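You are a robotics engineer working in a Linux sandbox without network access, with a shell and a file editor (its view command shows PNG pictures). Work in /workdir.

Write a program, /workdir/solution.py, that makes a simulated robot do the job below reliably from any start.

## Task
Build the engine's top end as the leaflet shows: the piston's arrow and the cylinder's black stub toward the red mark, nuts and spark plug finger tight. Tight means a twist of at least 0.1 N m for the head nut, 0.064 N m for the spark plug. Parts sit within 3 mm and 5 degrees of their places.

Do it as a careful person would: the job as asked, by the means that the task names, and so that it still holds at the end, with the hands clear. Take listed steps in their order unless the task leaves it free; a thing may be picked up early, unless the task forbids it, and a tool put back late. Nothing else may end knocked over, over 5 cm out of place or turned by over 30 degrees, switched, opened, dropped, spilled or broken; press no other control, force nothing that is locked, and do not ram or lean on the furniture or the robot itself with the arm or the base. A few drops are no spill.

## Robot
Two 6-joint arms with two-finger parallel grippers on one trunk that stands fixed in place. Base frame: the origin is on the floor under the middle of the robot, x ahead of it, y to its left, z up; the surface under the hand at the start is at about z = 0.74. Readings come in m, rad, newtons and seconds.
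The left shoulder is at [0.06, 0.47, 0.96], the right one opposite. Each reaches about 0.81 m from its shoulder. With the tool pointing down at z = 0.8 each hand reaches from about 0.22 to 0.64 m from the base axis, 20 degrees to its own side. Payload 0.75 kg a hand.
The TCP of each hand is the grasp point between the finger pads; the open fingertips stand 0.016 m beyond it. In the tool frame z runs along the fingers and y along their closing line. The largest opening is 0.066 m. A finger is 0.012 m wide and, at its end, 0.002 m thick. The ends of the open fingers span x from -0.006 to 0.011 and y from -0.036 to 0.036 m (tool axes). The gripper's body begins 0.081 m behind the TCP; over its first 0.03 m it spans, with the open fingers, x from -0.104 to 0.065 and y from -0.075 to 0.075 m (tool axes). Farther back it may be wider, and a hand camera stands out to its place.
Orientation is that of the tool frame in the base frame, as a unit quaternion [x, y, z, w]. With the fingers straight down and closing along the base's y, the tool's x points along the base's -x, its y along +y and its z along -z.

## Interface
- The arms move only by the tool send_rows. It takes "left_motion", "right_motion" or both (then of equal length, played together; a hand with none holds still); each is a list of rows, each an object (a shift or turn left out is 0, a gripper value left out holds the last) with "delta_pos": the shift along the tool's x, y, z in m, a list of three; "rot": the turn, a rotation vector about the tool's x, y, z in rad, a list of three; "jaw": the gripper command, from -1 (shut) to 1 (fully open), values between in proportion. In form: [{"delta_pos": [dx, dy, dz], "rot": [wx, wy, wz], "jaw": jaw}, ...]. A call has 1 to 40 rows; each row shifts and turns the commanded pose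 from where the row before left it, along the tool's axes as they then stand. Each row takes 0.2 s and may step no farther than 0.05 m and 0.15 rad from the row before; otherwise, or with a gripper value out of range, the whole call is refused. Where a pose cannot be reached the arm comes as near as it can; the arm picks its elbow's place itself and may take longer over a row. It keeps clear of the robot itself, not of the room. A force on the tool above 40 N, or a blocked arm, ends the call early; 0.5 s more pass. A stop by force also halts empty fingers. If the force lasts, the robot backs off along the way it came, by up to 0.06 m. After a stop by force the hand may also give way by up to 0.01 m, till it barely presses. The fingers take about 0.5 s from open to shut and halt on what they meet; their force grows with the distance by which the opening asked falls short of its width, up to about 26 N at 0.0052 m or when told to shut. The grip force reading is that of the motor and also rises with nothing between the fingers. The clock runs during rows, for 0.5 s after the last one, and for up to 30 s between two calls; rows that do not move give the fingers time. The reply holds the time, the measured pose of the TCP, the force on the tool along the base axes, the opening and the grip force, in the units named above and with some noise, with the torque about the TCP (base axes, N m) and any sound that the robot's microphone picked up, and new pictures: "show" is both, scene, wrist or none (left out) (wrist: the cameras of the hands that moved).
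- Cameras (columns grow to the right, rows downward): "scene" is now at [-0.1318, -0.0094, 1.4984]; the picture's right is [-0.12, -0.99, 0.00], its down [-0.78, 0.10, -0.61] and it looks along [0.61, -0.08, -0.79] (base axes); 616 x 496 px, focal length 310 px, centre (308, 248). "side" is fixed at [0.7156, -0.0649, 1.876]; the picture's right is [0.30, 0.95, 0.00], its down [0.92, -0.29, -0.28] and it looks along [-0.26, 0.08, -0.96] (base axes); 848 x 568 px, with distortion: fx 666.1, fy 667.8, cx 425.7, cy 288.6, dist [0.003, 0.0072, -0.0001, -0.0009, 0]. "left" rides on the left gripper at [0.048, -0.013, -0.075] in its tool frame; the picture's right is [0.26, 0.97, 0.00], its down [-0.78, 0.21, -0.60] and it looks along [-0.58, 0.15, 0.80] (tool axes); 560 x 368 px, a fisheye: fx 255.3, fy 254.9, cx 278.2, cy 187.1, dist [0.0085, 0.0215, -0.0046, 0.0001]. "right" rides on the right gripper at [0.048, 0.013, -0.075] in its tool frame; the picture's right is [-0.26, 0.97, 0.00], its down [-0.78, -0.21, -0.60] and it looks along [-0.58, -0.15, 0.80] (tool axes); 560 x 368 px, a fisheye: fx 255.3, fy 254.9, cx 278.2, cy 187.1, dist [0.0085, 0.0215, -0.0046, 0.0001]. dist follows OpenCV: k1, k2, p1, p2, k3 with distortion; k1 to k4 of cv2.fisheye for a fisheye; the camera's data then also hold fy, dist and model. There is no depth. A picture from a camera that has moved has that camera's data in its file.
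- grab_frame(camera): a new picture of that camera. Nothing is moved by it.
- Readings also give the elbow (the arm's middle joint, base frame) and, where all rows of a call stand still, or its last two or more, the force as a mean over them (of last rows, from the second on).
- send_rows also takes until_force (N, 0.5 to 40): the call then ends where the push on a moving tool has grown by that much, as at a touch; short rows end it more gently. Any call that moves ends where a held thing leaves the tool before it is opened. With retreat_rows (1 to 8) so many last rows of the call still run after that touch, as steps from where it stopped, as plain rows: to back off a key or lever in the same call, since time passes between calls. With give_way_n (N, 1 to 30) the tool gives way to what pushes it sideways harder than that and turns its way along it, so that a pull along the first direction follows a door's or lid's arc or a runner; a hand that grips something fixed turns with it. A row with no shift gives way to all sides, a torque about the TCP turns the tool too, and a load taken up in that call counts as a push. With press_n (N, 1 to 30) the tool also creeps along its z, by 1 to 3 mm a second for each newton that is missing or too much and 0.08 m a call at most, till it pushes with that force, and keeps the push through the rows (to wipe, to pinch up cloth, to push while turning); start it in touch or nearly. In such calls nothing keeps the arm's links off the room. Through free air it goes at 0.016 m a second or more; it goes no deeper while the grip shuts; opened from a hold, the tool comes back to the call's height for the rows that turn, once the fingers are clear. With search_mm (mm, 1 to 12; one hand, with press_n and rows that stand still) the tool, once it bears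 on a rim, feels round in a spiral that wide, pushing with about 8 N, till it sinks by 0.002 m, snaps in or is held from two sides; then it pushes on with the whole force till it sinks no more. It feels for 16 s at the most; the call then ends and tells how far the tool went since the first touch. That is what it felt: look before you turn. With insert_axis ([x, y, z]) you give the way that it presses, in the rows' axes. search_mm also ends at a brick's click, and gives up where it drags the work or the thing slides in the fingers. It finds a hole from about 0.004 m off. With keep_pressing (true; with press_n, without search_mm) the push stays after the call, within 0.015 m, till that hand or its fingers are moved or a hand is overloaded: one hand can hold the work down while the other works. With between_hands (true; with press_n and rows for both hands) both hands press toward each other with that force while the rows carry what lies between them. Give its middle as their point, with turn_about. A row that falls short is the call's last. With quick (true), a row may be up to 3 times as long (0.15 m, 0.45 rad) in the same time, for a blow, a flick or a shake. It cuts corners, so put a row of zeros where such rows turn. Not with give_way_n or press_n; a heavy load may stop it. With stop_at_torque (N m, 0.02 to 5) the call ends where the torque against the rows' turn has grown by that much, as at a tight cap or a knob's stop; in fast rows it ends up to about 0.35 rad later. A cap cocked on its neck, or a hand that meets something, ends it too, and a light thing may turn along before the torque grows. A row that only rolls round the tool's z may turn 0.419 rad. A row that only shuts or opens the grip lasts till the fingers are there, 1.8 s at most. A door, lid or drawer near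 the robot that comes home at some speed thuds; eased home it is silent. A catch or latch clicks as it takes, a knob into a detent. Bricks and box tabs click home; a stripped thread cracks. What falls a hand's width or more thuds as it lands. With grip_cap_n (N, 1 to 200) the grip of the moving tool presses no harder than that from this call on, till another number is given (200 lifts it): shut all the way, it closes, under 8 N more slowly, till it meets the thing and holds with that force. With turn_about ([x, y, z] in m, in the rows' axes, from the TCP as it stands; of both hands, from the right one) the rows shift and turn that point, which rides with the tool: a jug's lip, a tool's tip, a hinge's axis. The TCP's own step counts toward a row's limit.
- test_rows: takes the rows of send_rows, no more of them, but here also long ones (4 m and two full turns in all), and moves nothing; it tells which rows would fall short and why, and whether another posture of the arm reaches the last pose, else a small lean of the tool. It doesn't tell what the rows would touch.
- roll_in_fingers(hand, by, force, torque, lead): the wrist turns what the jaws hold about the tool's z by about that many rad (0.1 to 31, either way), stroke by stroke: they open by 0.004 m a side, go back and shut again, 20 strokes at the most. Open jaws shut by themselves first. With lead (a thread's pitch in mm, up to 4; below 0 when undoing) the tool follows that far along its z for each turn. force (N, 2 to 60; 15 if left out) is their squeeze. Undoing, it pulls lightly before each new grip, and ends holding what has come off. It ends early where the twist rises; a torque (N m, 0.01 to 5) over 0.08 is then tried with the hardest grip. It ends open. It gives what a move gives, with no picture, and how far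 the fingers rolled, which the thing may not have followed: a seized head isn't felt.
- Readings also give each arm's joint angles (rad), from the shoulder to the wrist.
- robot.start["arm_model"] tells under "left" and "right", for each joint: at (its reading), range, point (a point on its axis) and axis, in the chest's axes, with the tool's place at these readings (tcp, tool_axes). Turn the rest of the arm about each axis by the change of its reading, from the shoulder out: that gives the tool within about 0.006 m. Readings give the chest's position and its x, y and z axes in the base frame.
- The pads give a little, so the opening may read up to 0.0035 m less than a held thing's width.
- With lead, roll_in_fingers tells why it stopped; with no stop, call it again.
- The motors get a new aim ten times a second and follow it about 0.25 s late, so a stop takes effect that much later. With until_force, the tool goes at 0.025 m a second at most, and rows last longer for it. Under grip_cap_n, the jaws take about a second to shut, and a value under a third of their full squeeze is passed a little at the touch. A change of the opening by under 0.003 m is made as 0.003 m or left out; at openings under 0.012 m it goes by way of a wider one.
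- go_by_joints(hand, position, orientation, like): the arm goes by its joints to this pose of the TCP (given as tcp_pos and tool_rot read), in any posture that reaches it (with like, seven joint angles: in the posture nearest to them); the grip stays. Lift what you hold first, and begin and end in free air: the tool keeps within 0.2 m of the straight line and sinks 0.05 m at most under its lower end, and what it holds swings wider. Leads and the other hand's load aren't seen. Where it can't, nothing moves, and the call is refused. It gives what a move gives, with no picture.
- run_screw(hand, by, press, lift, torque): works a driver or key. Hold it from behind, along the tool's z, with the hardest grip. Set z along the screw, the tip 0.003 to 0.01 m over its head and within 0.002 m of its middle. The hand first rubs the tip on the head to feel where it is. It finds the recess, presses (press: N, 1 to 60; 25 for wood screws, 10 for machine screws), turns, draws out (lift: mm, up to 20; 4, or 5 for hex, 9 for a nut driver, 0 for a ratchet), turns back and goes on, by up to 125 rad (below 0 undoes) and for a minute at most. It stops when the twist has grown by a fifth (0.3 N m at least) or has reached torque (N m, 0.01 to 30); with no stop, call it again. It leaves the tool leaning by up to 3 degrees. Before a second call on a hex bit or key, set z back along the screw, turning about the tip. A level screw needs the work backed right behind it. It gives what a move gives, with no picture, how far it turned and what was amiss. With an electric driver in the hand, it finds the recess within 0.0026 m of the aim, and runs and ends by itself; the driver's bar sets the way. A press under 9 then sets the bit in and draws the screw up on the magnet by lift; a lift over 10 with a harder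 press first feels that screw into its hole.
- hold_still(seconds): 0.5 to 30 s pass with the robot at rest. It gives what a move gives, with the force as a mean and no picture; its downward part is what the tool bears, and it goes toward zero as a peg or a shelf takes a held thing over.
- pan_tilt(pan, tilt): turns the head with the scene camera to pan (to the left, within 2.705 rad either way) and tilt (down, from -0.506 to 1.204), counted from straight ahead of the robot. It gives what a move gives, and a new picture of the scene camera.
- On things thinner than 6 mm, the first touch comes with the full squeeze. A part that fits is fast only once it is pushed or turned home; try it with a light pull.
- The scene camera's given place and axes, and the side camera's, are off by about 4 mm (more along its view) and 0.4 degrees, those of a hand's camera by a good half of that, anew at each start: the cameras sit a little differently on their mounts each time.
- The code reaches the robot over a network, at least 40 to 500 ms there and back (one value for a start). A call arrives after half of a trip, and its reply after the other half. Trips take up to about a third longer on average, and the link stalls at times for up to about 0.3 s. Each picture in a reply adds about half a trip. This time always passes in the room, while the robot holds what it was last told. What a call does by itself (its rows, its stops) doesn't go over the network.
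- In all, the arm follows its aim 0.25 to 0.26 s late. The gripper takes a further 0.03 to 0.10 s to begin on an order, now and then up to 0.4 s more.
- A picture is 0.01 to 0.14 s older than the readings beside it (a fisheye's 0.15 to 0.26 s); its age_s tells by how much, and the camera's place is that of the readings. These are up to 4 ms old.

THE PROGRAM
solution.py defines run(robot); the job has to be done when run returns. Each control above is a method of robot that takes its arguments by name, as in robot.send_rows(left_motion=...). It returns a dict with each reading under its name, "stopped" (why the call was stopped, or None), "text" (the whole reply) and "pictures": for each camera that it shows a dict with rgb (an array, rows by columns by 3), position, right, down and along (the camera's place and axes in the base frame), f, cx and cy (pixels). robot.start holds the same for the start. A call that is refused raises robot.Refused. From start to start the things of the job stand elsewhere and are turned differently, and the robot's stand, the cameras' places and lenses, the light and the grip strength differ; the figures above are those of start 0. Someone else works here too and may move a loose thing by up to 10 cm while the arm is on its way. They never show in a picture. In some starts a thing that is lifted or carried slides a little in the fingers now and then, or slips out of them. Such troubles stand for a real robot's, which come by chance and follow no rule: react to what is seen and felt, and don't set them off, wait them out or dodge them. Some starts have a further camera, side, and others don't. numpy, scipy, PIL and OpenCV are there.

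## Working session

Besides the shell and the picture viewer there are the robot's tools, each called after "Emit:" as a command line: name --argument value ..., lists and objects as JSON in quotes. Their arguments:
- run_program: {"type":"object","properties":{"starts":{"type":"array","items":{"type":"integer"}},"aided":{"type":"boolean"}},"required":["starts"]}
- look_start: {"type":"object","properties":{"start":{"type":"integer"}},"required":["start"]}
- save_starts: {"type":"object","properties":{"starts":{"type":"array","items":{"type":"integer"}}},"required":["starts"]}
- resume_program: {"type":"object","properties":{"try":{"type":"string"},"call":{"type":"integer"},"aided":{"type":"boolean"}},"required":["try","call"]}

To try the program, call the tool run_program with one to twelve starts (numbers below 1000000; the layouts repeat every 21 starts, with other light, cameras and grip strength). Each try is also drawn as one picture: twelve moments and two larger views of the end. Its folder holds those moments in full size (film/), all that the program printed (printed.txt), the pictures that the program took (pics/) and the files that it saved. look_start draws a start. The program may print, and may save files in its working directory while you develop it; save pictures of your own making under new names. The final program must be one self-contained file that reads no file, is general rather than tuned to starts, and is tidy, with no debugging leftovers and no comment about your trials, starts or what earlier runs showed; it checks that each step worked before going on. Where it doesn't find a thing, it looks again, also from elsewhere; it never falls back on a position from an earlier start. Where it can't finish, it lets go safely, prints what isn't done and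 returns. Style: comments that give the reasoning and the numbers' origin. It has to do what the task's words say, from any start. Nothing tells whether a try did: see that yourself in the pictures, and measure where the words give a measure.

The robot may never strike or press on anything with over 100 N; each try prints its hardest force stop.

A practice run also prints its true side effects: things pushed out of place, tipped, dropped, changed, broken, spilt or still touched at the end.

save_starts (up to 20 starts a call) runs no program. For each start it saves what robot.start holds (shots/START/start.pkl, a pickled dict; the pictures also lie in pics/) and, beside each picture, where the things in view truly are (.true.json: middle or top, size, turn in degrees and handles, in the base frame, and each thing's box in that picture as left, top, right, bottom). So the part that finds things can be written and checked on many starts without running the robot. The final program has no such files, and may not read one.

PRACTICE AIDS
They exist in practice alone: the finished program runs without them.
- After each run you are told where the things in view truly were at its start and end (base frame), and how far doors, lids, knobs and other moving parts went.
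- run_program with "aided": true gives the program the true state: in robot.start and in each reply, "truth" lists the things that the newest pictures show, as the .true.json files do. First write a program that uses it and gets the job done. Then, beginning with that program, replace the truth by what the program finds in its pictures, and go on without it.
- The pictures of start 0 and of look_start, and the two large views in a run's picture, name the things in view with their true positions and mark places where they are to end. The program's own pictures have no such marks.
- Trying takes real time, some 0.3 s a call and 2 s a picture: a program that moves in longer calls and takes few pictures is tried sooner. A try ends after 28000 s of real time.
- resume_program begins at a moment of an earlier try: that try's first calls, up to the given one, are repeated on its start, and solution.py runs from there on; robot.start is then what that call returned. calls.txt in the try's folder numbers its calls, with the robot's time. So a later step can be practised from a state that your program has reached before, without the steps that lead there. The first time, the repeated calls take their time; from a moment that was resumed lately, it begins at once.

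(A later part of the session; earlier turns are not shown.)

Emit:
run_program --starts '[85,86,88,89,90,93,95,98,99,101,103,104]' --aided true

```text
start 85: the program ran to its end; ended at 3012 s after 1058 calls; force stops 0; side effects: none; picture: runs/028_start85/film.png
truly, at the start (base frame, m): piston middle [0.375, -0.056, 0.761], turned -133.0 degrees; wrist pin middle [0.362, 0.216, 0.766], turned -113.0 degrees; green base gasket middle [0.406, 0.327, 0.763], turned -113.0 degrees; finned cylinder middle [0.55, 0.245, 0.777], turned -28.0 degrees; copper head gasket middle [0.382, -0.246, 0.763], turned -91.0 degrees; cylinder head middle [0.654, -0.357, 0.751], turned 68.0 degrees; head nut middle [0.305, -0.447, 0.748], turned -94.0 degrees; head nut middle [0.283, -0.272, 0.748], turned 51.0 degrees; head nut middle [0.315, -0.116, 0.748], turned 32.0 degrees; head nut middle [0.337, -0.493, 0.748], turned 68.0 degrees; spark plug middle [0.436, -0.148, 0.752], turned 119.0 degrees; head parts board middle [0.436, -0.306, 0.753], turned -91.0 degrees; piston parts board middle [0.434, 0.251, 0.752], turned -113.0 degrees
truly, at the end (base frame, m): piston middle [0.464, -0.044, 0.866], turned -90.0 degrees; wrist pin middle [0.464, -0.044, 0.865], turned 91.0 degrees; green base gasket middle [0.462, -0.045, 0.833], turned -90.0 degrees; finned cylinder middle [0.464, -0.05, 0.86], turned -90.0 degrees; copper head gasket middle [0.463, -0.045, 0.888], turned 90.0 degrees; cylinder head middle [0.464, -0.045, 0.9], turned 90.0 degrees; head nut middle [0.483, -0.019, 0.912], turned -152.0 degrees; head nut middle [0.442, -0.019, 0.912], turned -1.0 degrees; head nut middle [0.483, -0.071, 0.912], turned 3.0 degrees; head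 nut middle [0.442, -0.071, 0.912], turned 56.0 degrees; spark plug middle [0.464, -0.045, 0.93], turned 122.0 degrees; head parts board middle [0.436, -0.306, 0.753], turned -91.0 degrees; piston parts board middle [0.434, 0.252, 0.752], turned -113.0 degrees
1058 3012 END cpu 201.5

start 86: the program ran to its end; ended at 4225 s after 1484 calls; force stops 6, the hardest at 40 N; side effects: none; picture: runs/028_start86/film.png
truly, at the start (base frame, m): piston middle [0.428, 0.025, 0.757], turned -112.0 degrees; wrist pin middle [0.469, 0.16, 0.766], turned -102.0 degrees; green base gasket middle [0.49, 0.278, 0.763], turned -102.0 degrees; finned cylinder middle [0.468, 0.108, 0.777], turned -12.0 degrees; copper head gasket middle [0.569, -0.244, 0.763], turned -87.0 degrees; cylinder head middle [0.7, -0.278, 0.761], turned 141.0 degrees; head nut middle [0.402, -0.046, 0.748], turned 133.0 degrees; head nut middle [0.393, -0.11, 0.748], turned 85.0 degrees; head nut middle [0.486, -0.312, 0.748], turned 67.0 degrees; head nut middle [0.637, -0.364, 0.758], turned 143.0 degrees; spark plug middle [0.465, -0.077, 0.748], turned -44.0 degrees; head parts board middle [0.627, -0.301, 0.753], turned -87.0 degrees; piston parts board middle [0.532, 0.208, 0.752], turned -102.0 degrees
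truly, at the end (base frame, m): piston middle [0.563, -0.045, 0.866], turned -90.0 degrees; green base gasket middle [0.563, -0.045, 0.833], turned -90.0 degrees; finned cylinder middle [0.564, -0.05, 0.86], turned -90.0 degrees; copper head gasket middle [0.562, -0.045, 0.888], turned -90.0 degrees; cylinder head middle [0.563, -0.045, 0.9], turned 89.0 degrees; head nut middle [0.543, -0.071, 0.912], turned 80.0 degrees; head nut middle [0.542, -0.019, 0.912], turned 149.0 degrees; head nut middle [0.583, -0.071, 0.912], turned 32.0 degrees; head nut middle [0.583, -0.019, 0.912], turned 141.0 degrees; spark plug middle [0.563, -0.045, 0.93], turned 109.0 degrees; piston parts board middle [0.532, 0.208, 0.752], turned -102.0 degrees; head parts board middle [0.627, -0.301, 0.753], turned -87.0 degrees
trouble: the base gasket has slipped out
trouble: the line is out of reach
trouble: the line is out of reach
trouble: the head has slipped out
1484 4224 END cpu 277

start 88: the program ran to its end; ended at 3158 s after 925 calls; force stops 0; side effects: none; picture: runs/028_start88/film.png
truly, at the start (base frame, m): piston middle [0.367, -0.125, 0.757], turned -145.0 degrees; wrist pin middle [0.521, 0.132, 0.766], turned -68.0 degrees; green base gasket middle [0.474, 0.242, 0.763], turned -68.0 degrees; finned cylinder middle [0.346, 0.181, 0.767], turned 63.0 degrees; copper head gasket middle [0.447, -0.326, 0.763], turned -88.0 degrees; cylinder head middle [0.562, -0.27, 0.761], turned -32.0 degrees; head nut middle [0.607, -0.443, 0.758], turned 76.0 degrees; head nut middle [0.583, -0.395, 0.758], turned 111.0 degrees; head nut middle [0.354, -0.284, 0.748], turned 51.0 degrees; head nut middle [0.726, -0.269, 0.748], turned 116.0 degrees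; spark plug middle [0.326, -0.216, 0.748], turned -133.0 degrees; piston parts board middle [0.547, 0.207, 0.752], turned -68.0 degrees; head parts board middle [0.504, -0.383, 0.753], turned -88.0 degrees
truly, at the end (base frame, m): piston middle [0.514, -0.094, 0.866], turned -90.0 degrees; wrist pin middle [0.515, -0.095, 0.865], turned -91.0 degrees; green base gasket middle [0.513, -0.095, 0.833], turned -90.0 degrees; finned cylinder middle [0.514, -0.099, 0.86], turned -90.0 degrees; copper head gasket middle [0.513, -0.094, 0.888], turned 90.0 degrees; cylinder head middle [0.513, -0.094, 0.9], turned 90.0 degrees; head nut middle [0.492, -0.121, 0.912], turned 104.0 degrees; head nut middle [0.492, -0.069, 0.912], turned 111.0 degrees; head nut middle [0.533, -0.121, 0.912], turned 171.0 degrees; head nut middle [0.533, -0.069, 0.912], turned 166.0 degrees; spark plug middle [0.513, -0.094, 0.93], turned -150.0 degrees; head parts board middle [0.504, -0.384, 0.753], turned -88.0 degrees; piston parts board middle [0.547, 0.208, 0.752], turned -68.0 degrees; folded blue t-shirt middle [0.53, 0.754, 0.769], turned -89.0 degrees
 925 3158 END cpu 199.5

start 89: the program ran to its end; ended at 3228 s after 983 calls; force stops 1, the hardest at 40 N; side effects: none; picture: runs/028_start89/film.png
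truly, at the start (base frame, m): piston middle [0.399, 0.377, 0.757], turned -17.0 degrees; wrist pin middle [0.396, 0.15, 0.766], turned -90.0 degrees; green base gasket middle [0.393, 0.27, 0.763], turned -90.0 degrees; finned cylinder middle [0.579, 0.101, 0.773], turned 3.0 degrees; copper head gasket middle [0.428, -0.244, 0.763], turned -92.0 degrees; cylinder head middle [0.309, -0.238, 0.751], turned 65.0 degrees; head nut middle [0.346, -0.142, 0.748], turned -14.0 degrees; head nut middle [0.406, -0.507, 0.748], turned -86.0 degrees; head nut middle [0.462, -0.419, 0.758], turned -65.0 degrees; head nut middle [0.442, -0.491, 0.748], turned 167.0 degrees; spark plug middle [0.595, -0.426, 0.748], turned 54.0 degrees; head parts board middle [0.481, -0.306, 0.753], turned -92.0 degrees; piston parts board middle [0.448, 0.21, 0.752], turned -90.0 degrees
truly, at the end (base frame, m): piston middle [0.464, -0.045, 0.866], turned -90.0 degrees; wrist pin middle [0.464, -0.045, 0.865], turned -91.0 degrees; green base gasket middle [0.463, -0.044, 0.833], turned 90.0 degrees; finned cylinder middle [0.464, -0.05, 0.86], turned -90.0 degrees; copper head gasket middle [0.464, -0.045, 0.888], turned -90.0 degrees; cylinder head middle [0.463, -0.045, 0.9], turned -91.0 degrees; head nut middle [0.442, -0.071, 0.912], turned -128.0 degrees; head nut middle [0.483, -0.019, 0.912], turned 85.0 degrees; head nut middle [0.483, -0.071, 0.912], turned 109.0 degrees; head nut middle [0.442, -0.019, 0.912], turned 1.0 degrees; spark plug middle [0.463, -0.045, 0.93], turned -59.0 degrees; head parts board middle [0.481, -0.306, 0.753], turned -92.0 degrees; piston parts board middle [0.448, 0.21, 0.752], turned -90.0 degrees
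 983 3228 END cpu 197.4

start 90: the program ran to its end; ended at 3243 s after 968 calls; force stops 1, the hardest at 40 N; side effects: none; picture: runs/028_start90/film.png
truly, at the start (base frame, m): piston middle [0.336, -0.07, 0.757], turned 66.0 degrees; wrist pin middle [0.451, 0.16, 0.766], turned -83.0 degrees; green base gasket middle [0.433, 0.278, 0.763], turned -83.0 degrees; finned cylinder middle [0.528, 0.379, 0.772], turned 165.0 degrees; copper head gasket middle [0.393, -0.24, 0.763], turned -90.0 degrees; cylinder head middle [0.35, -0.515, 0.751], turned 175.0 degrees; head nut middle [0.36, -0.139, 0.748], turned 66.0 degrees; head nut middle [0.297, -0.253, 0.748], turned -165.0 degrees; head nut middle [0.517, -0.191, 0.758], turned 4.0 degrees; head nut middle [0.706, -0.312, 0.748], turned 145.0 degrees; spark plug middle [0.583, -0.398, 0.748], turned 118.0 degrees; piston parts board middle [0.495, 0.226, 0.752], turned -83.0 degrees; head parts board middle [0.448, -0.3, 0.753], turned -90.0 degrees
truly, at the end (base frame, m): piston middle [0.463, -0.045, 0.866], turned -90.0 degrees; wrist pin middle [0.464, -0.045, 0.865], turned -90.0 degrees; green base gasket middle [0.463, -0.045, 0.833], turned -91.0 degrees; finned cylinder middle [0.463, -0.05, 0.86], turned -91.0 degrees; copper head gasket middle [0.462, -0.045, 0.888], turned 90.0 degrees; cylinder head middle [0.463, -0.045, 0.9], turned 89.0 degrees; head nut middle [0.483, -0.071, 0.912], turned 171.0 degrees; head nut middle [0.442, -0.019, 0.912], turned 119.0 degrees; head nut middle [0.442, -0.071, 0.912], turned 44.0 degrees; head nut middle [0.483, -0.019, 0.912], turned -154.0 degrees; spark plug middle [0.463, -0.045, 0.93], turned 20.0 degrees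; head parts board middle [0.448, -0.3, 0.753], turned -90.0 degrees; piston parts board middle [0.495, 0.226, 0.752], turned -83.0 degrees; top end leaflet middle [0.751, 0.298, 0.873], turned -92.0 degrees
trouble: the pin has slipped out
 968 3243 END cpu 207

start 93: the program ran to its end; ended at 3452 s after 1218 calls; force stops 0; side effects: none; picture: runs/028_start93/film.png
truly, at the start (base frame, m): piston middle [0.524, 0.259, 0.767], turned -165.0 degrees; wrist pin middle [0.398, 0.16, 0.766], turned -85.0 degrees; green base gasket middle [0.385, 0.28, 0.763], turned -85.0 degrees; finned cylinder middle [0.33, 0.047, 0.767], turned 57.0 degrees; copper head gasket middle [0.393, -0.24, 0.763], turned -90.0 degrees; cylinder head middle [0.352, -0.427, 0.759], turned 155.0 degrees; head nut middle [0.554, -0.48, 0.748], turned -142.0 degrees; head nut middle [0.502, -0.093, 0.756], turned -39.0 degrees; head nut middle [0.578, -0.336, 0.748], turned -132.0 degrees; head nut middle [0.362, -0.123, 0.748], turned 53.0 degrees; spark plug middle [0.538, -0.386, 0.758], turned 172.0 degrees; piston parts board middle [0.445, 0.225, 0.752], turned -85.0 degrees; head parts board middle [0.448, -0.3, 0.753], turned -90.0 degrees; top end leaflet middle [0.735, 0.159, 0.873], turned -72.0 degrees
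truly, at the end (base frame, m): piston middle [0.464, -0.045, 0.866], turned -90.0 degrees; wrist pin middle [0.465, -0.045, 0.865], turned -91.0 degrees; green base gasket middle [0.463, -0.045, 0.833], turned 90.0 degrees; finned cylinder middle [0.464, -0.05, 0.86], turned -90.0 degrees; copper head gasket middle [0.463, -0.046, 0.888], turned 89.0 degrees; cylinder head middle [0.463, -0.045, 0.9], turned 89.0 degrees; head nut middle [0.442, -0.019, 0.912], turned 0.0 degrees; head nut middle [0.483, -0.019, 0.912], turned -62.0 degrees; head nut middle [0.442, -0.071, 0.912], turned -74.0 degrees; head nut middle [0.483, -0.071, 0.912], turned 171.0 degrees; spark plug middle [0.463, -0.045, 0.93], turned -60.0 degrees; head parts board middle [0.448, -0.3, 0.753], turned -90.0 degrees; piston parts board middle [0.444, 0.225, 0.752], turned -85.0 degrees
trouble: the nut's thread doesn't take
1218 3452 END cpu 239.5

start 95: the program ran to its end; ended at 2917 s after 979 calls; force stops 0; side effects: none; picture: runs/028_start95/film.png
truly, at the start (base frame, m): piston middle [0.608, 0.248, 0.767], turned 72.0 degrees; wrist pin middle [0.434, 0.198, 0.766], turned -105.0 degrees; green base gasket middle [0.462, 0.315, 0.763], turned -105.0 degrees; finned cylinder middle [0.313, 0.21, 0.767], turned 75.0 degrees; copper head gasket middle [0.497, -0.22, 0.763], turned -87.0 degrees; cylinder head middle [0.5, -0.492, 0.751], turned -62.0 degrees; head nut middle [0.402, 0.005, 0.756], turned 166.0 degrees; head nut middle [0.378, -0.171, 0.748], turned 163.0 degrees; head nut middle [0.344, -0.052, 0.748], turned -22.0 degrees; head nut middle [0.297, -0.104, 0.748], turned 80.0 degrees; spark plug middle [0.413, -0.475, 0.748],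 turned -64.0 degrees; piston parts board middle [0.5, 0.243, 0.752], turned -105.0 degrees
truly, at the end (base frame, m): piston middle [0.463, -0.045, 0.866], turned -91.0 degrees; wrist pin middle [0.463, -0.045, 0.865], turned -91.0 degrees; green base gasket middle [0.463, -0.046, 0.833], turned 89.0 degrees; finned cylinder middle [0.463, -0.05, 0.86], turned -91.0 degrees; copper head gasket middle [0.463, -0.046, 0.888], turned -90.0 degrees; cylinder head middle [0.463, -0.045, 0.9], turned 89.0 degrees; head nut middle [0.483, -0.019, 0.912], turned -125.0 degrees; head nut middle [0.484, -0.071, 0.912], turned 121.0 degrees; head nut middle [0.442, -0.071, 0.912], turned 55.0 degrees; head nut middle [0.442, -0.019, 0.912], turned 59.0 degrees; spark plug middle [0.463, -0.045, 0.93], turned -60.0 degrees; piston parts board middle [0.5, 0.243, 0.752], turned -105.0 degrees; head parts board middle [0.555, -0.277, 0.753], turned -87.0 degrees
trouble: the base gasket has slipped out
 979 2917 END cpu 200.9

start 98: the program ran to its end; ended at 2784 s after 898 calls; force stops 0; side effects: none; picture: runs/028_start98/film.png
truly, at the start (base frame, m): piston middle [0.466, 0.087, 0.767], turned 84.0 degrees; wrist pin middle [0.379, 0.123, 0.766], turned -84.0 degrees; green base gasket middle [0.363, 0.242, 0.763], turned -84.0 degrees; finned cylinder middle [0.315, -0.02, 0.767], turned -106.0 degrees; copper head gasket middle [0.367, -0.342, 0.763], turned -75.0 degrees; cylinder head middle [0.521, -0.316, 0.761], turned -128.0 degrees; head nut middle [0.308, -0.131, 0.748], turned 76.0 degrees; head nut middle [0.365, -0.42, 0.758], turned 176.0 degrees; head nut middle [0.322, -0.194, 0.748], turned 76.0 degrees; head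 nut middle [0.413, -0.527, 0.748], turned 18.0 degrees; spark plug middle [0.349, -0.12, 0.748], turned 88.0 degrees; piston parts board middle [0.424, 0.188, 0.752], turned -84.0 degrees; head parts board middle [0.436, -0.386, 0.753], turned -75.0 degrees; top end leaflet middle [0.75, 0.088, 0.873], turned -78.0 degrees
truly, at the end (base frame, m): piston middle [0.464, -0.094, 0.866], turned -90.0 degrees; wrist pin middle [0.465, -0.094, 0.865], turned -90.0 degrees; green base gasket middle [0.462, -0.095, 0.833], turned 90.0 degrees; finned cylinder middle [0.464, -0.099, 0.86], turned -90.0 degrees; copper head gasket middle [0.464, -0.095, 0.888], turned 90.0 degrees; cylinder head middle [0.464, -0.096, 0.9], turned -90.0 degrees; head nut middle [0.442, -0.121, 0.912], turned 108.0 degrees; head nut middle [0.483, -0.121, 0.912], turned -10.0 degrees; head nut middle [0.442, -0.069, 0.912], turned 4.0 degrees; head nut middle [0.483, -0.069, 0.912], turned 160.0 degrees; spark plug middle [0.464, -0.096, 0.93], turned -59.0 degrees; head parts board middle [0.436, -0.386, 0.753], turned -75.0 degrees; piston parts board middle [0.424, 0.188, 0.752], turned -84.0 degrees; folded blue t-shirt middle [0.48, 0.754, 0.769], turned -89.0 degrees; folded blue t-shirt middle [0.488, 0.745, 0.749], turned -91.0 degrees
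 898 2784 END cpu 187.2

start 99: the program ran to its end; ended at 2079 s after 830 calls; force stops 0; side effects: te piston on the floor; picture: runs/028_start99/film.png
truly, at the start (base frame, m): piston middle [0.398, -0.124, 0.765], turned -2.0 degrees; wrist pin middle [0.487, 0.119, 0.766], turned -93.0 degrees; green base gasket middle [0.491, 0.239, 0.763], turned -93.0 degrees; finned cylinder middle [0.323, 0.124, 0.767], turned 128.0 degrees; copper head gasket middle [0.386, -0.26, 0.763], turned -94.0 degrees; cylinder head middle [0.396, -0.356, 0.761], turned -90.0 degrees; head nut middle [0.464, -0.423, 0.758], turned 176.0 degrees; head nut middle [0.598, -0.351, 0.748], turned 22.0 degrees; head nut middle [0.456, -0.476, 0.748], turned -75.0 degrees; head nut middle [0.6, -0.244, 0.748], turned -148.0 degrees; spark plug middle [0.342, -0.519, 0.748], turned 135.0 degrees; piston parts board middle [0.542, 0.175, 0.752], turned -93.0 degrees; head parts board middle [0.437, -0.324, 0.753], turned -94.0 degrees
truly, at the end (base frame, m): piston middle [0.712, 0.089, 0.018], turned 17.0 degrees; wrist pin middle [0.487, 0.119, 0.766], turned -93.0 degrees; green base gasket middle [0.463, -0.095, 0.833], turned -90.0 degrees; finned cylinder middle [0.323, 0.124, 0.767], turned 128.0 degrees; copper head gasket middle [0.386, -0.26, 0.763], turned -94.0 degrees; cylinder head middle [0.396, -0.356, 0.761], turned -90.0 degrees; head nut middle [0.464, -0.423, 0.758], turned 176.0 degrees; head nut middle [0.598, -0.351, 0.748], turned 22.0 degrees; head nut middle [0.456, -0.476, 0.748], turned -75.0 degrees; head nut middle [0.6, -0.244, 0.748], turned -148.0 degrees; spark plug middle [0.342, -0.519, 0.748], turned 135.0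 degrees; head parts board middle [0.437, -0.324, 0.753], turned -94.0 degrees; piston parts board middle [0.542, 0.175, 0.752], turned -93.0 degrees; folded blue t-shirt middle [0.48, 0.754, 0.769], turned -89.0 degrees; folded blue t-shirt middle [0.488, 0.745, 0.749], turned -91.0 degrees
trouble: the piston has slipped out
trouble: the piston has slipped out
trouble: the piston isn't to be found
trouble: the piston isn't to be found
GAVE UP the piston
 830 2079 END cpu 440.8

start 101: the program ran to its end; ended at 3507 s after 1174 calls; force stops 0; side effects: none; picture: runs/028_start101/film.png
truly, at the start (base frame, m): piston middle [0.427, -0.085, 0.757], turned 19.0 degrees; wrist pin middle [0.491, 0.146, 0.766], turned -85.0 degrees; green base gasket middle [0.479, 0.265, 0.763], turned -85.0 degrees; finned cylinder middle [0.692, 0.206, 0.767], turned 90.0 degrees; copper head gasket middle [0.579, -0.229, 0.763], turned -92.0 degrees; cylinder head middle [0.76, -0.252, 0.758], turned -117.0 degrees; head nut middle [0.466, -0.227, 0.748], turned -114.0 degrees; head nut middle [0.516, -0.12, 0.756], turned -93.0 degrees; head nut middle [0.403, -0.35, 0.748], turned 13.0 degrees; head nut middle [0.385, -0.142, 0.748], turned -104.0 degrees; spark plug middle [0.689, -0.26, 0.758], turned 55.0 degrees; piston parts board middle [0.538, 0.21, 0.752], turned -85.0 degrees; head parts board middle [0.632, -0.291, 0.753], turned -92.0 degrees
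truly, at the end (base frame, m): piston middle [0.564, -0.045, 0.866], turned -90.0 degrees; wrist pin middle [0.564, -0.045, 0.865], turned -90.0 degrees; green base gasket middle [0.563, -0.044, 0.833], turned -91.0 degrees; finned cylinder middle [0.563, -0.051, 0.86], turned -91.0 degrees; copper head gasket middle [0.564, -0.045, 0.888], turned -90.0 degrees; cylinder head middle [0.562, -0.046, 0.9], turned -90.0 degrees; head nut middle [0.542, -0.071, 0.912], turned -130.0 degrees; head nut middle [0.583, -0.019, 0.912], turned -97.0 degrees; head nut middle [0.583, -0.071, 0.912], turned 145.0 degrees; head nut middle [0.542, -0.019, 0.912], turned -36.0 degrees; spark plug middle [0.562, -0.046, 0.93], turned -100.0 degrees; piston parts board middle [0.538, 0.209, 0.752], turned -85.0 degrees; head parts board middle [0.632, -0.291, 0.753], turned -92.0 degrees
1174 3507 END cpu 231.1

start 103: the program ran to its end; ended at 2775 s after 1007 calls; force stops 0; side effects: none; picture: runs/028_start103/film.png
truly, at the start (base frame, m): piston middle [0.448, 0.084, 0.757], turned -95.0 degrees; wrist pin middle [0.468, 0.165, 0.766], turned -79.0 degrees; green base gasket middle [0.443, 0.283, 0.763], turned -79.0 degrees; finned cylinder middle [0.303, 0.193, 0.767], turned 94.0 degrees; copper head gasket middle [0.532, -0.242, 0.763], turned -104.0 degrees; cylinder head middle [0.671, -0.214, 0.76], turned -5.0 degrees; head nut middle [0.633, -0.371, 0.758], turned 135.0 degrees; head nut middle [0.665, -0.327, 0.758], turned 149.0 degrees; head nut middle [0.408, -0.262, 0.748], turned -31.0 degrees; head nut middle [0.609, -0.3, 0.758], turned -114.0 degrees; spark plug middle [0.288, -0.288, 0.748], turned -162.0 degrees;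 piston parts board middle [0.508, 0.234, 0.752], turned -79.0 degrees; head parts board middle [0.571, -0.314, 0.753], turned -104.0 degrees
truly, at the end (base frame, m): piston middle [0.463, -0.045, 0.866], turned -88.0 degrees; wrist pin middle [0.463, -0.045, 0.865], turned -90.0 degrees; green base gasket middle [0.463, -0.045, 0.833], turned -91.0 degrees; finned cylinder middle [0.463, -0.05, 0.86], turned -91.0 degrees; copper head gasket middle [0.462, -0.046, 0.888], turned -90.0 degrees; cylinder head middle [0.463, -0.045, 0.9], turned 89.0 degrees; head nut middle [0.442, -0.071, 0.912], turned -178.0 degrees; head nut middle [0.483, -0.019, 0.912], turned -149.0 degrees; head nut middle [0.483, -0.071, 0.912], turned 117.0 degrees; head nut middle [0.442, -0.019, 0.912], turned 3.0 degrees; spark plug middle [0.463, -0.045, 0.93], turned -61.0 degrees; head parts board middle [0.571, -0.314, 0.753], turned -104.0 degrees; piston parts board middle [0.508, 0.234, 0.752], turned -79.0 degrees
trouble: the head gasket has slipped out
1007 2775 END cpu 188.8

start 104: the program ran to its end; ended at 2778 s after 958 calls; force stops 0; side effects: none; picture: runs/028_start104/film.png
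truly, at the start (base frame, m): piston middle [0.622, -0.167, 0.757], turned 131.0 degrees; wrist pin middle [0.505, 0.143, 0.766], turned -90.0 degrees; green base gasket middle [0.502, 0.263, 0.763], turned -90.0 degrees; finned cylinder middle [0.663, 0.305, 0.776], turned -104.0 degrees; copper head gasket middle [0.474, -0.263, 0.763], turned -90.0 degrees; cylinder head middle [0.351, -0.465, 0.751], turned 158.0 degrees; head nut middle [0.392, -0.262, 0.748], turned 140.0 degrees; head nut middle [0.473, -0.137, 0.756], turned -47.0 degrees; head nut middle [0.467, -0.348, 0.758], turned 20.0 degrees; head nut middle [0.528, -0.03, 0.756], turned 169.0 degrees; spark plug middle [0.524, -0.452, 0.748], turned 104.0 degrees; head parts board middle [0.529, -0.323, 0.753], turned -90.0 degrees; piston parts board middle [0.557, 0.203, 0.752], turned -90.0 degrees
truly, at the end (base frame, m): piston middle [0.513, -0.095, 0.866], turned -91.0 degrees; wrist pin middle [0.515, -0.095, 0.865], turned -90.0 degrees; green base gasket middle [0.513, -0.095, 0.833], turned -90.0 degrees; finned cylinder middle [0.513, -0.1, 0.86], turned -91.0 degrees; copper head gasket middle [0.513, -0.096, 0.888], turned -90.0 degrees; cylinder head middle [0.513, -0.095, 0.9], turned 89.0 degrees; head nut middle [0.533, -0.121, 0.912], turned -66.0 degrees; head nut middle [0.492, -0.121, 0.912], turned -52.0 degrees; head nut middle [0.492, -0.069, 0.912], turned 2.0 degrees; head nut middle [0.533, -0.069, 0.912], turned -131.0 degrees; spark plug middle [0.513, -0.095, 0.93], turned 11.0 degrees; head parts board middle [0.529, -0.323, 0.753], turned -90.0 degrees; piston parts board middle [0.557, 0.203, 0.752], turned -90.0 degrees; folded blue t-shirt middle [0.53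, 0.754, 0.769], turned -89.0 degrees
 958 2778 END cpu 205
```

```bash
cd /workdir; grep -H "TROUBLE\|SLID\|GAVE\|STOPPED" runs/028_*/notes.txt | cut -c6-210; echo; grep -n "=====" runs/028_start99/notes.txt
```

```text
028_start101/notes.txt: 384  988   hold [0.178 0.278 0.571] SLID [-1.2 0.2 -0.1 -0.6 -0.4 -15.5]
028_start103/notes.txt: 160  408   hold [0.324 0.372 0.458] SLID [0.1 2.0 1.0 -1.9 -0.2 -0.4]
028_start103/notes.txt: 268  686 STOPPED stopped in row 5 (right hand): the held thing left the tool; the comma [7.0, -3.1, 6.2] [1.2, 0.7, 0.5]
028_start103/notes.txt: 268  686 TROUBLE Trouble('the head gasket has slipped out') []
028_start104/notes.txt:  55  142   hold [0.421 0.578] SLID [1.8 0.3 -2.0 0.7 -3.9 -0.4]
028_start85/notes.txt: 229  652   hold [0.463 0.584] SLID [1.0 0.1 0.3 0.2 -0.8 -0.0]
028_start86/notes.txt:  61  156 STOPPED stopped in row 7 (left hand): the held thing left the tool; the comman [-8.0, 0.3, 0.8] [4.0, 0.4, 5.2]
028_start86/notes.txt:  61  156 TROUBLE Trouble('the base gasket has slipped out') []
028_start86/notes.txt: 115  297   hold [0.354 0.    0.605] SLID [-2.2 -1.5 -7.5 0.2 -0.3 3.6]
028_start86/notes.txt: 137  377   hold [0.622 0.613 0.756] SLID [2.9 0.6 -0.1 -0.9 1.5 -2.6]
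028_start86/notes.txt: 287  803   hold [0.322 0.    0.687] SLID [0.6 0.0 -8.8 0.5 -32.0 0.4]
028_start86/notes.txt: 288  806 TROUBLE Trouble('the line is out of reach') []
028_start86/notes.txt: 288  806 TROUBLE Trouble('the line is out of reach') []
028_start86/notes.txt: 353  986 STOPPED stopped in row 6 (right hand): the force on the tool passed its limit  [-13.4, 8.3, -2.4] [-1.6, -1.9, -0.9]
028_start86/notes.txt: 354  989 STOPPED stopped in row 10 (right hand): the force on the tool passed its limit [-8.3, 5.3, -1.6] [-9.6, -4.3, -3.9]
028_start86/notes.txt: 355  991 STOPPED stopped in row 10 (right hand): the force on the tool passed its limit [-6.2, 4.0, -1.9] [2.3, 1.4, 0.0]
028_start86/notes.txt: 368 1039 STOPPED stopped in row 10 (right hand): the force on the tool passed its limit [-3.4, 2.3, -0.7] [10.5, 5.7, 1.4]
028_start86/notes.txt: 370 1044 STOPPED stopped in row 7 (right hand): the force on the tool passed its limit  [-2.1, 1.5, 0.3] [-22.5, -10.4, -5.3]
028_start86/notes.txt: 453 1270   hold [0.278 0.428 0.713] SLID [0.1 0.5 -0.6 0.9 0.6 9.0]
028_start86/notes.txt: 476 1330 STOPPED stopped in row 8 (right hand): the held thing left the tool; the comma [0.4, 0.3, -0.6] [1.0, 1.8, -0.3]
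028_start86/notes.txt: 476 1330 TROUBLE Trouble('the head has slipped out') []
028_start86/notes.txt:1223 3432 STOPPED stopped in row 1 (right hand): the force on the tool passed its limit  [-0.2, 0.5, 0.0] [8.5, 8.4, 0.7]
028_start89/notes.txt: 427 1211 STOPPED stopped in row 4 (right hand): the force on the tool passed its limit  [-7.5, 3.5, -2.8] [-17.3, -9.0, -6.7]
028_start90/notes.txt: 159  486 STOPPED stopped in row 6 (left hand): the held thing left the tool; the comman [-0.2, 2.4, -0.8] [6.2, 1.3, 4.2]
028_start90/notes.txt: 159  486 TROUBLE Trouble('the pin has slipped out') []
028_start90/notes.txt: 423 1291 STOPPED stopped in row 4 (right hand): the force on the tool passed its limit  [-9.5, 4.4, -2.3] [4.0, 0.9, 1.2]
028_start93/notes.txt: 891 2614 TROUBLE Trouble("the nut's thread doesn't take") []
028_start95/notes.txt:  50  145 STOPPED stopped in row 7 (left hand): the held thing left the tool; the comman [-3.8, 2.3, -0.9] [3.1, 0.2, 3.0]
028_start95/notes.txt:  50  145 TROUBLE Trouble('the base gasket has slipped out') []
028_start99/notes.txt: 160  396 STOPPED stopped in row 8 (right hand): the held thing left the tool; the comma [0.9, 0.0, 0.2] [-6.2, -7.3, -4.0]
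028_start99/notes.txt: 160  396 TROUBLE Trouble('the piston has slipped out') []
028_start99/notes.txt: 181  441 STOPPED stopped in row 6 (right hand): the held thing left the tool; the comma [0.8, -0.1, 0.8] [4.5, 3.6, 3.5]
028_start99/notes.txt: 181  441 TROUBLE Trouble('the piston has slipped out') []
028_start99/notes.txt: 515 1305 TROUBLE Trouble("the piston isn't to be found") []
028_start99/notes.txt: 829 2076 TROUBLE Trouble("the piston isn't to be found") []
028_start99/notes.txt: 829 2076 GAVE UP the piston

1:   0    0 ===== finding the parts
102:  56  146 ===== the base gasket
172: 115  285 ===== the piston
```

```bash
cd /workdir; awk '/===== the piston/{p=1} p' runs/028_start99/notes.txt | grep -v "  fit .*\(engine\|board\|nut\|head\|plug\|cylinder\|pin \)" | head -70 | cut -c1-230
```

```text
 115  285 ===== the piston
 118  295   inspect 118_right piston 0.68 +0.18 [2.12  3.265]
 120  302   inspect 120_right piston 0.72 +0.07 [1.744 0.988]
 120  302   fit 120_right piston 0.70 n156 s3.1  [-0.4 1.2 -0.5 0.1 0.2 0.5]
 120  302 plan piston direct inf 0.7628 [5.1, 0.1] -> 0.9775 right (array([ 0.299, -0.12 ,  0.74 ]), -105) TRUE [ 27. -68.  25.] yaw -2.0/-2 tilt 0/0 est-true [ 2.  -2.7  0.9]
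 124  318   fit 124_right piston 0.45 n186 s1.9  [0.3 1.4 -0.1 0.2 0.0 0.1]
 127  327   settle right 3 calls True [-0.4 -0.1 0.8 -0.1 0.0 0.3]
 128  328   fit 128_right piston 0.41 n221 s0.5  [0.1 0.1 -0.0 0.1 0.1 -0.1]
 129  330   settle right 1 calls True [0.5 -0.4 0.3 -0.3 0.1 0.1]
 131  332 grip piston right at[ 1. -0. 26.] az180 p-20 width 0.0342 off [0.6 0.3 -0.1 -0.2 -0.1 -0.2] [1.3 -0.1 0.1 -0.1 -0.1 -0.2] TRUE [ 27. -67.  25.] yaw -2.0/-2 tilt 0/0 est-true [ 1.1 -2.6  0.7]
 135  342   fit 135_right piston 0.50 n259 s1.7  [1.1 -0.4 0.9 -0.5 -0.8 -0.5]
 135  342   hold [0.53  0.501]  [1.1 -0.3 0.9 -0.5 -0.8 -0.4]
 138  352 put at [0.4 0.9 1.9 0.4 0.0 0.2]
 144  362   inspect 144_right piston 0.66 +0.28 [2.358 0.808]
 146  369   inspect 146_right piston 0.53 +0.19 [1.32  0.857]
 146  369   fit 146_right piston 0.54 n199 s2.7  [0.2 -1.0 -0.6 0.1 0.0 0.4]
 146  369 plan piston direct 0.7924 0.7628 [0.3, 0.0] -> 0.7924 right False TRUE [  22. -168.   17.] yaw -105.0/-104 tilt 0/1 est-true [ 1.4 -2.2  1. ]
 150  377   fit 150_right piston 0.55 n191 s1.4  [-0.6 -0.5 0.2 -0.2 0.3 -0.0]
 152  383   settle right 2 calls True [-0.1 -0.6 0.3 0.2 -0.1 -0.2]
 153  383   fit 153_right piston 0.58 n223 s0.9  [0.0 -0.2 0.2 0.0 -0.1 0.0]
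 154  386   settle right 1 calls True [0.1 -0.8 0.6 0.0 -0.0 -0.0]
 156  388 grip piston right at[-0.  0. 26.] az180 p10 width 0.0342 off [0.6 -0.3 -0.7 0.0 -0.0 0.0] [-0.1 -0.5 -0.4 0.1 -0.1 0.1] TRUE [  21. -168.   17.] yaw -105.0/-104 tilt 0/1 est-true [ 1.2 -3.1  1.2]
 159  393   fit 159_right piston 0.64 n241 s0.7  [-0.4 0.2 0.3 0.4 -0.1 -0.2]
 159  393   hold [0.638 0.639]  [-0.4 0.2 0.3 0.4 -0.1 -0.2]
 159  393 bring piston 0.9615
 160  396 STOPPED stopped in row 8 (right hand): the held thing left the tool; the comma [0.9, 0.0, 0.2] [-6.2, -7.3, -4.0]
 160  396 TEXT heard: thud
 160  396 TROUBLE Trouble('the piston has slipped out') []
 163  402   spotted 163_right head gasket 0.76 TRUE [163. -80.  23.] yaw -94.0/85 tilt 0/0 est-true [ 3.1 -1.8  0.6]
 163  402   spotted 163_right piston 0.69 TRUE [ -27. -157.   17.] yaw -93.0/-92 tilt 0/0 est-true [ 2.1 -2.5 -0.1]
 165  406   inspect 165_right piston 0.58 +0.23 [2.16  0.975]
 167  413   inspect 167_right piston 0.66 +0.29 [2.181 1.232]
 167  413   fit 167_right piston 0.63 n198 s3.4  [-0.4 1.4 -0.6 0.2 0.2 0.1]
 167  413 plan piston direct 0.8781 0.8482 [0.0, 0.0] -> 0.8781 right False TRUE [ -27. -157.   17.] yaw -93.0/-93 tilt 0/1 est-true [ 1.9 -2.   1.1]
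 171  422   fit 171_right piston 0.58 n192 s1.0  [-0.4 -0.0 0.5 0.0 0.2 0.0]
 173  427   settle right 2 calls True [-0.0 0.1 -0.3 -0.0 -0.2 -0.2]
 174  428   fit 174_right piston 0.62 n225 s0.9  [0.2 -0.1 0.2 0.1 -0.0 0.0]
 175  431   settle right 1 calls True [-0.1 0.7 -0.9 -0.1 0.0 -0.2]
 177  433 grip piston right at[-0.  0. 26.] az180 p10 width 0.0346 off [-0.5 0.2 1.1 -0.0 0.1 0.2] [-1.7 0.2 1.3 0.0 0.0 0.2] TRUE [ -28. -157.   17.] yaw -93.0/-92 tilt 0/1 est-true [ 1.9 -3.   1.3]
 180  438   fit 180_right piston 0.67 n248 s1.3  [-1.1 0.1 0.3 0.5 0.3 0.3]
 180  438   hold [0.674 0.686]  [-1.1 0.1 0.3 0.5 0.3 0.3]
 180  438 bring piston 0.8712
 181  441 STOPPED stopped in row 6 (right hand): the held thing left the tool; the comma [0.8, -0.1, 0.8] [4.5, 3.6, 3.5]
 181  441 TEXT heard: thud, thud, thud, thud
 181  441 TROUBLE Trouble('the piston has slipped out') []
 182  442   fit 182_left hand right 0.00 n0 s0.0 BAD [0.0 0.0 0.0 0.0 0.0 0.0]
 182  442   fit 182_right piston 0.25 n112 s4.9 BAD [-0.1 -3.1 -3.5 12.4 -7.6 -0.6]
 182  442   fit 182_left piston 0.00 n0 s0.0 BAD [0.0 0.0 0.0 0.0 0.0 0.0]
 185  447   fit 185_right piston 0.21 n137 s1.7 BAD [1.4 -0.8 1.1 0.4 -2.5 0.2]
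 187  452   fit 187_right piston 0.23 n149 s2.8 BAD [0.6 -2.6 -1.4 -3.6 -0.6 -0.9]
 189  458   fit 189_right piston 0.21 n155 s2.9 BAD [-1.5 0.3 4.9 -0.9 -7.5 -0.7]
 199  485   spotted 199_right nut 0.63 TRUE [380. -11.   9.] yaw -75.0/14 tilt 0/13 est-true [ 3.   0.7 10.1]
 231  564   on engine 231_right piston [-0.132 -1.    -0.663 -1.    -0.422 -0.518 -0.565 -1.    -1.    -1.   ] [ 83.354 -56.266 193.415]
 233  575   on engine 233_right piston [-0.217 -0.363 -1.    -0.168 -0.218 -1.    -0.232 -0.269 -1.    -0.26  -1.    -1.   ] [-50.554 -52.154 142.536]
 235  588   on engine 235_right piston [-1. -1. -1. -1. -1. -1.] [ -0.746 -15.755 125.577]
 237  597   spotted 237_right head 0.71 TRUE [260. -70.  21.] yaw -90.0/91 tilt 0/1 est-true [ 2.8 -2.   0.4]
 237  597   spotted 237_right plug 0.68 TRUE [ 422. -125.    9.] yaw 135.0/-144 tilt 90/85 est-true [2.8 1.7 4.2]
 237  597   spotted 237_right nut 0.49 TRUE [255. 132.   8.] yaw 22.0/-3 tilt 0/16 est-true [-3.1 -2.3 10.9]
 237  597   spotted 237_right nut 0.51 TRUE [327.  -2.  18.] yaw 176.0/35 tilt 0/13 est-true [ 4.3 -2.   1.4]
 237  597   spotted 237_right nut 0.53 TRUE [148. 134.   8.] yaw -148.0/34 tilt 0/26 est-true [-3.5 -4.8  9.6]
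 237  597   spotted 237_right nut 0.58 TRUE [380. -11.   9.] yaw -75.0/19 tilt 0/14 est-true [2.3 0.7 9.8]
 241  609   spotted 241_right cylinder 0.80 TRUE [-221. -141.   26.] yaw 128.0/128 tilt 0/1 est-true [ 5.2 -5.8  2. ]
 243  615   spotted 243_right pin 0.72 TRUE [-215.   22.   25.] yaw -93.0/164 tilt 90/17 est-true [ 6.4  5.  -8.9]
 253  639   spotted 253_right head gasket 0.68 TRUE [164. -80.  23.] yaw -94.0/86 tilt 0/1 est-true [ 1.7 -0.1  0.8]
 259  656   spotted 259_right nut 0.45 TRUE [149. 134.   8.] yaw -148.0/5 tilt 0/13 est-true [ 0.3 -6.6 11.3]
 315  790   on engine 315_right piston [-0.135 -0.361 -0.594 -0.397 -0.426 -0.514 -1.    -1.    -1.   ] [ 49.392 -50.619 184.263]
 317  800   on engine 317_right piston [-0.298 -0.335 -1.    -0.049 -0.284 -1.    -0.142 -0.309 -1.    -0.221 -1.    -1.   ] [-57.758 -57.039 119.186]
 319  813   on engine 319_right piston [-0.414 -1.    -0.504 -1.    -1.    -1.   ] [-10.163 -23.991 144.337]
 321  822   spotted 321_right head 0.70 TRUE [260. -70.  21.] yaw -90.0/90 tilt 0/2 est-true [ 2.6 -1.6  0.2]
 321  822   spotted 321_right plug 0.69 TRUE [ 423. -124.    8.] yaw 135.0/-142 tilt 90/86 est-true [2.7 2.2 3.9]
```

```bash
cd /workdir; awk '$1>=268 && $1<=345' runs/028_start86/notes.txt | grep -v "  fit .*\(engine\|board\|nut\|head\|plug\|hand \)" | cut -c1-200 | head -70; grep "=====" runs/028_start86/notes.txt
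```

```text
 271  761   fit 271_left pin 0.75 n54 s0.5  [0.0 0.1 0.2 -0.1 -0.1 -0.2]
 273  766   settle left 2 calls True [0.6 -0.1 -1.3 -0.1 -0.1 -0.1]
 274  767   fit 274_left pin 0.71 n59 s0.6  [-0.1 0.1 0.2 0.1 0.0 -0.2]
 277  775   settle left 3 calls True [0.1 0.0 0.4 -0.2 -0.2 -0.3]
 279  777 grip pin left at[10.  0. -2.] az0 p-20 width 0.0086 off [0.2 -0.1 -0.3 -0.3 0.2 0.2] [1.1 -0.6 0.2 -0.1 0.5 0.4] TRUE [-204.  -96.   26.] yaw -101.0/169 tilt 90/7 est-true [ 1.2  0.6 -0.4]
 282  782   fit 282_left pin 0.41 n51 s4.7  [3.3 -1.0 -1.5 0.1 -0.6 1.9]
 282  782   hold [0.428 0.   ]  [3.2 -0.9 -1.4 0.1 -0.6 1.8]
 282  782 bring pin 9.899
 287  803   fit 287_right pin 0.63 n50 s2.8  [-0.1 -0.2 -8.3 0.1 -30.9 1.5]
 287  803   fit 287_left pin 0.80 n59 s1.6  [0.4 0.2 -0.8 0.1 -1.2 -1.1]
 287  803   hold [0.322 0.    0.687] SLID [0.6 0.0 -8.8 0.5 -32.0 0.4]
 288  806   fit 288_left piston 0.71 n80 s1.9  [-0.3 -0.5 0.1 0.1 0.2 0.3]
 288  806   fit 288_right piston 0.65 n118 s1.8  [0.2 0.3 0.3 -0.1 0.1 -0.2]
 288  806 hole [  0.178 -17.546 125.013] [0.2 0.1 -0.3 -0.1 -0.1 -0.1]
 288  806 TROUBLE Trouble('the line is out of reach') []
 288  806 TROUBLE Trouble('the line is out of reach') []
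 289  807   fit 289_left pin 0.82 n58 s0.4  [-0.0 -0.0 -0.3 0.0 -0.0 -0.3]
 289  807   hold [0.818 0.813]  [-0.0 -0.0 -0.2 0.0 -0.0 -0.3]
 289  807 bring pin 0.2976
 294  832   fit 294_left pin 0.57 n58 s0.7  [-0.1 -0.1 -0.6 -0.0 -0.1 0.2]
 294  832   fit 294_right pin 0.73 n32 s0.7  [-0.1 0.0 -0.1 -0.0 -0.4 0.0]
 294  832   hold [0.625 0.643 0.645]  [-0.2 -0.1 -0.7 -0.1 -0.6 0.2]
 295  834   fit 295_left piston 0.73 n153 s3.1  [0.2 0.0 0.7 -0.0 0.2 -0.1]
 295  834   fit 295_right piston 0.52 n84 s1.4  [0.2 0.2 0.1 -0.1 -0.0 -0.0]
 295  834 hole [  0.281 -17.479 125.183] [0.4 0.2 -0.1 -0.1 0.0 -0.2]
 299  847   settle left 4 calls True [-0.0 -0.1 0.2 0.3 0.3 -0.1]
 300  848   fit 300_left pin 0.56 n58 s0.9  [-0.1 -0.2 -0.6 -0.0 -0.2 0.6]
 300  848   fit 300_right pin 0.57 n33 s1.1  [-0.3 -0.0 -0.5 -0.0 -0.3 0.0]
 300  848   hold [0.582 0.591 0.59 ]  [-0.3 -0.2 -1.0 -0.1 -0.5 0.6]
 300  848 align [-0.1 0.6 0.1 -0.3 -0.2 0.4] TRUE [  2. -40. 125.] yaw -91.0/-180 tilt 89/30 est-true [2.3 1.4 0.7]
 302  852   fit 302_left pin 0.58 n43 s0.8  [0.1 -0.3 -0.2 -0.0 0.1 0.6]
 302  852   fit 302_right pin 0.42 n22 s1.1  [-0.4 0.1 -0.6 -0.0 -0.3 -0.0]
 302  852   hold [0.523 0.521 0.539]  [-0.2 -0.2 -0.8 -0.1 -0.2 0.5]
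 302  852 enter pin (0, 0) short -1.022 [-8.0 -0.2 -0.1 -0.3 0.1 0.4] TRUE [  1. -29. 125.] yaw -91.0/-180 tilt 89/30 est-true [3.2 0.9 0.2]
 303  855 advance F 0 0 0 [-0.3 -0.0 0.2 -0.4 0.0 0.4]
 304  856   fit 304_left pin 0.59 n31 s0.7  [-0.0 -0.2 -0.2 -0.0 0.4 0.6]
 304  856   fit 304_right pin 0.32 n13 s0.4 BAD [-0.2 0.0 -0.2 -0.0 -0.1 -0.0]
 304  856   hold [0.526 0.527 0.51 ]  [-0.0 -0.2 -0.2 -0.0 0.4 0.5]
 304  856 pin in [-1.0 0.0 0.3 -0.4 0.4 0.2] TRUE [  1. -19. 125.] yaw -91.0/-180 tilt 89/30 est-true [2.1 1.3 0.8] TRUE [  1.  -2. 126.] yaw -90.0/-90 tilt 0/0 est-true [1.8 0.7 0.4]
 308  862   fit 308_left pin 0.53 n35 s0.6  [-0.6 -0.5 0.2 0.0 -0.1 0.4]
 308  862   fit 308_right pin 0.55 n25 s0.8  [-0.5 0.1 -1.0 -0.1 -0.2 -0.3]
 308  862 placed [-1.1 -0.3 -0.7 -0.1 -0.2 0.0] TRUE [  1. -19. 125.] yaw -90.0/-180 tilt 90/30 est-true [ 2.3  1.1 -0.2]
 313  876   settle left 3 calls True [0.8 0.4 -0.1 -0.4 -0.1 0.4]
 314  877   fit 314_left pin 0.50 n44 s0.5  [-0.0 -0.2 -0.1 -0.0 -0.3 0.4]
 314  877   fit 314_right pin 0.49 n25 s0.4  [-0.1 0.0 -0.0 -0.1 -0.1 -0.2]
 320  899   settle left 6 calls False [0.2 -1.3 -0.0 -0.2 0.0 -0.1]
 321  900   fit 321_left pin 0.55 n47 s0.3  [-0.0 -0.0 0.0 -0.0 0.2 0.3]
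 321  900   fit 321_right pin 0.46 n25 s0.7  [-0.1 0.0 -0.1 -0.1 -0.0 -0.1]
 322  903 push 0 [-0.305 -0.028  0.857]
 324  907   fit 324_left piston 0.74 n155 s1.3  [-0.6 -0.3 0.6 0.2 0.5 0.4]
 324  907   fit 324_right piston 0.55 n84 s2.3  [0.7 0.6 -0.5 -0.2 -0.1 -0.2]
 324  907 pushed TRUE [  1.  -2. 125.] yaw -90.0/0 tilt 90/0 est-true [1.7 1.2 0.6] TRUE [  1.  -3. 126.] yaw -90.0/-90 tilt 0/0 est-true [3.  0.5 0.5]
 324  907 SNAP s4
 324  907 ===== the cylinder
 328  920   inspect 328_left cylinder 0.79 +0.25 [0.924 0.722]
 330  925   inspect 330_left cylinder 0.77 +0.22 [0.963 0.463]
 330  925   fit 330_left cylinder 0.76 n287 s2.1  [-0.1 0.3 -0.6 -0.2 -0.3 -0.1]
 332  930   fit 332_left cylinder 0.78 n204 s0.9  [0.1 0.0 0.4 0.2 -0.1 -0.0]
 332  930 stub 332_left -1 0.48021403 TRUE [ -83. -157.   27.] yaw -105.0/-105 tilt 0/0 est-true [2.7 5.8 0.4]
 334  936   fit 334_left cylinder 0.81 n320 s1.8  [0.8 0.4 0.3 -0.1 0.0 -0.1]
 334  936 stub 334_left 1 0.980214 TRUE [ -83. -157.   27.] yaw -105.0/-105 tilt 0/0 est-true [2.8 5.7 0.4]
 334  936 plan cylinder direct 5.102 3.685 [0.6, 0.9] -> 5.102 right False TRUE [ -83. -157.   27.] yaw -105.0/-105 tilt 0/0 est-true [2.8 5.7 0.4]
 339  949   fit 339_right cylinder 0.64 n368 s2.9  [-0.7 1.6 -0.4 0.1 0.0 -0.1]
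 341  955   settle right 2 calls True [1.0 0.4 -0.0 -0.3 0.0 -0.2]
 342  956   fit 342_right cylinder 0.62 n374 s1.2  [0.2 0.4 -0.4 0.0 -0.1 0.0]
 343  958   settle right 1 calls True [0.1 1.4 -0.4 -0.5 -0.1 -0.2]
 345  961 grip cylinder right at[-8.  0. 39.] az180 p55 width 0.0576 off [-0.6 0.3 1.4 0.3 0.4 -0.1] [-1.3 0.2 1.9 0.3 0.4 -0.1] TRUE [ -84. -157.   27.] yaw -105.0/-105 tilt 0/0 est-true [3.  4.7 0.2
   0    0 ===== finding the parts
  43  112 ===== the base gasket
 159  436 ===== the piston
 225  632 ===== the wrist pin
 324  907 ===== the cylinder
 388 1086 ===== the head gasket
 430 1197 ===== the head
 521 1464 ===== head nut 1
 811 2177 ===== head nut 2
 974 2649 ===== head nut 3
1134 3146 ===== head nut 4
1314 3716 ===== the spark plug
```

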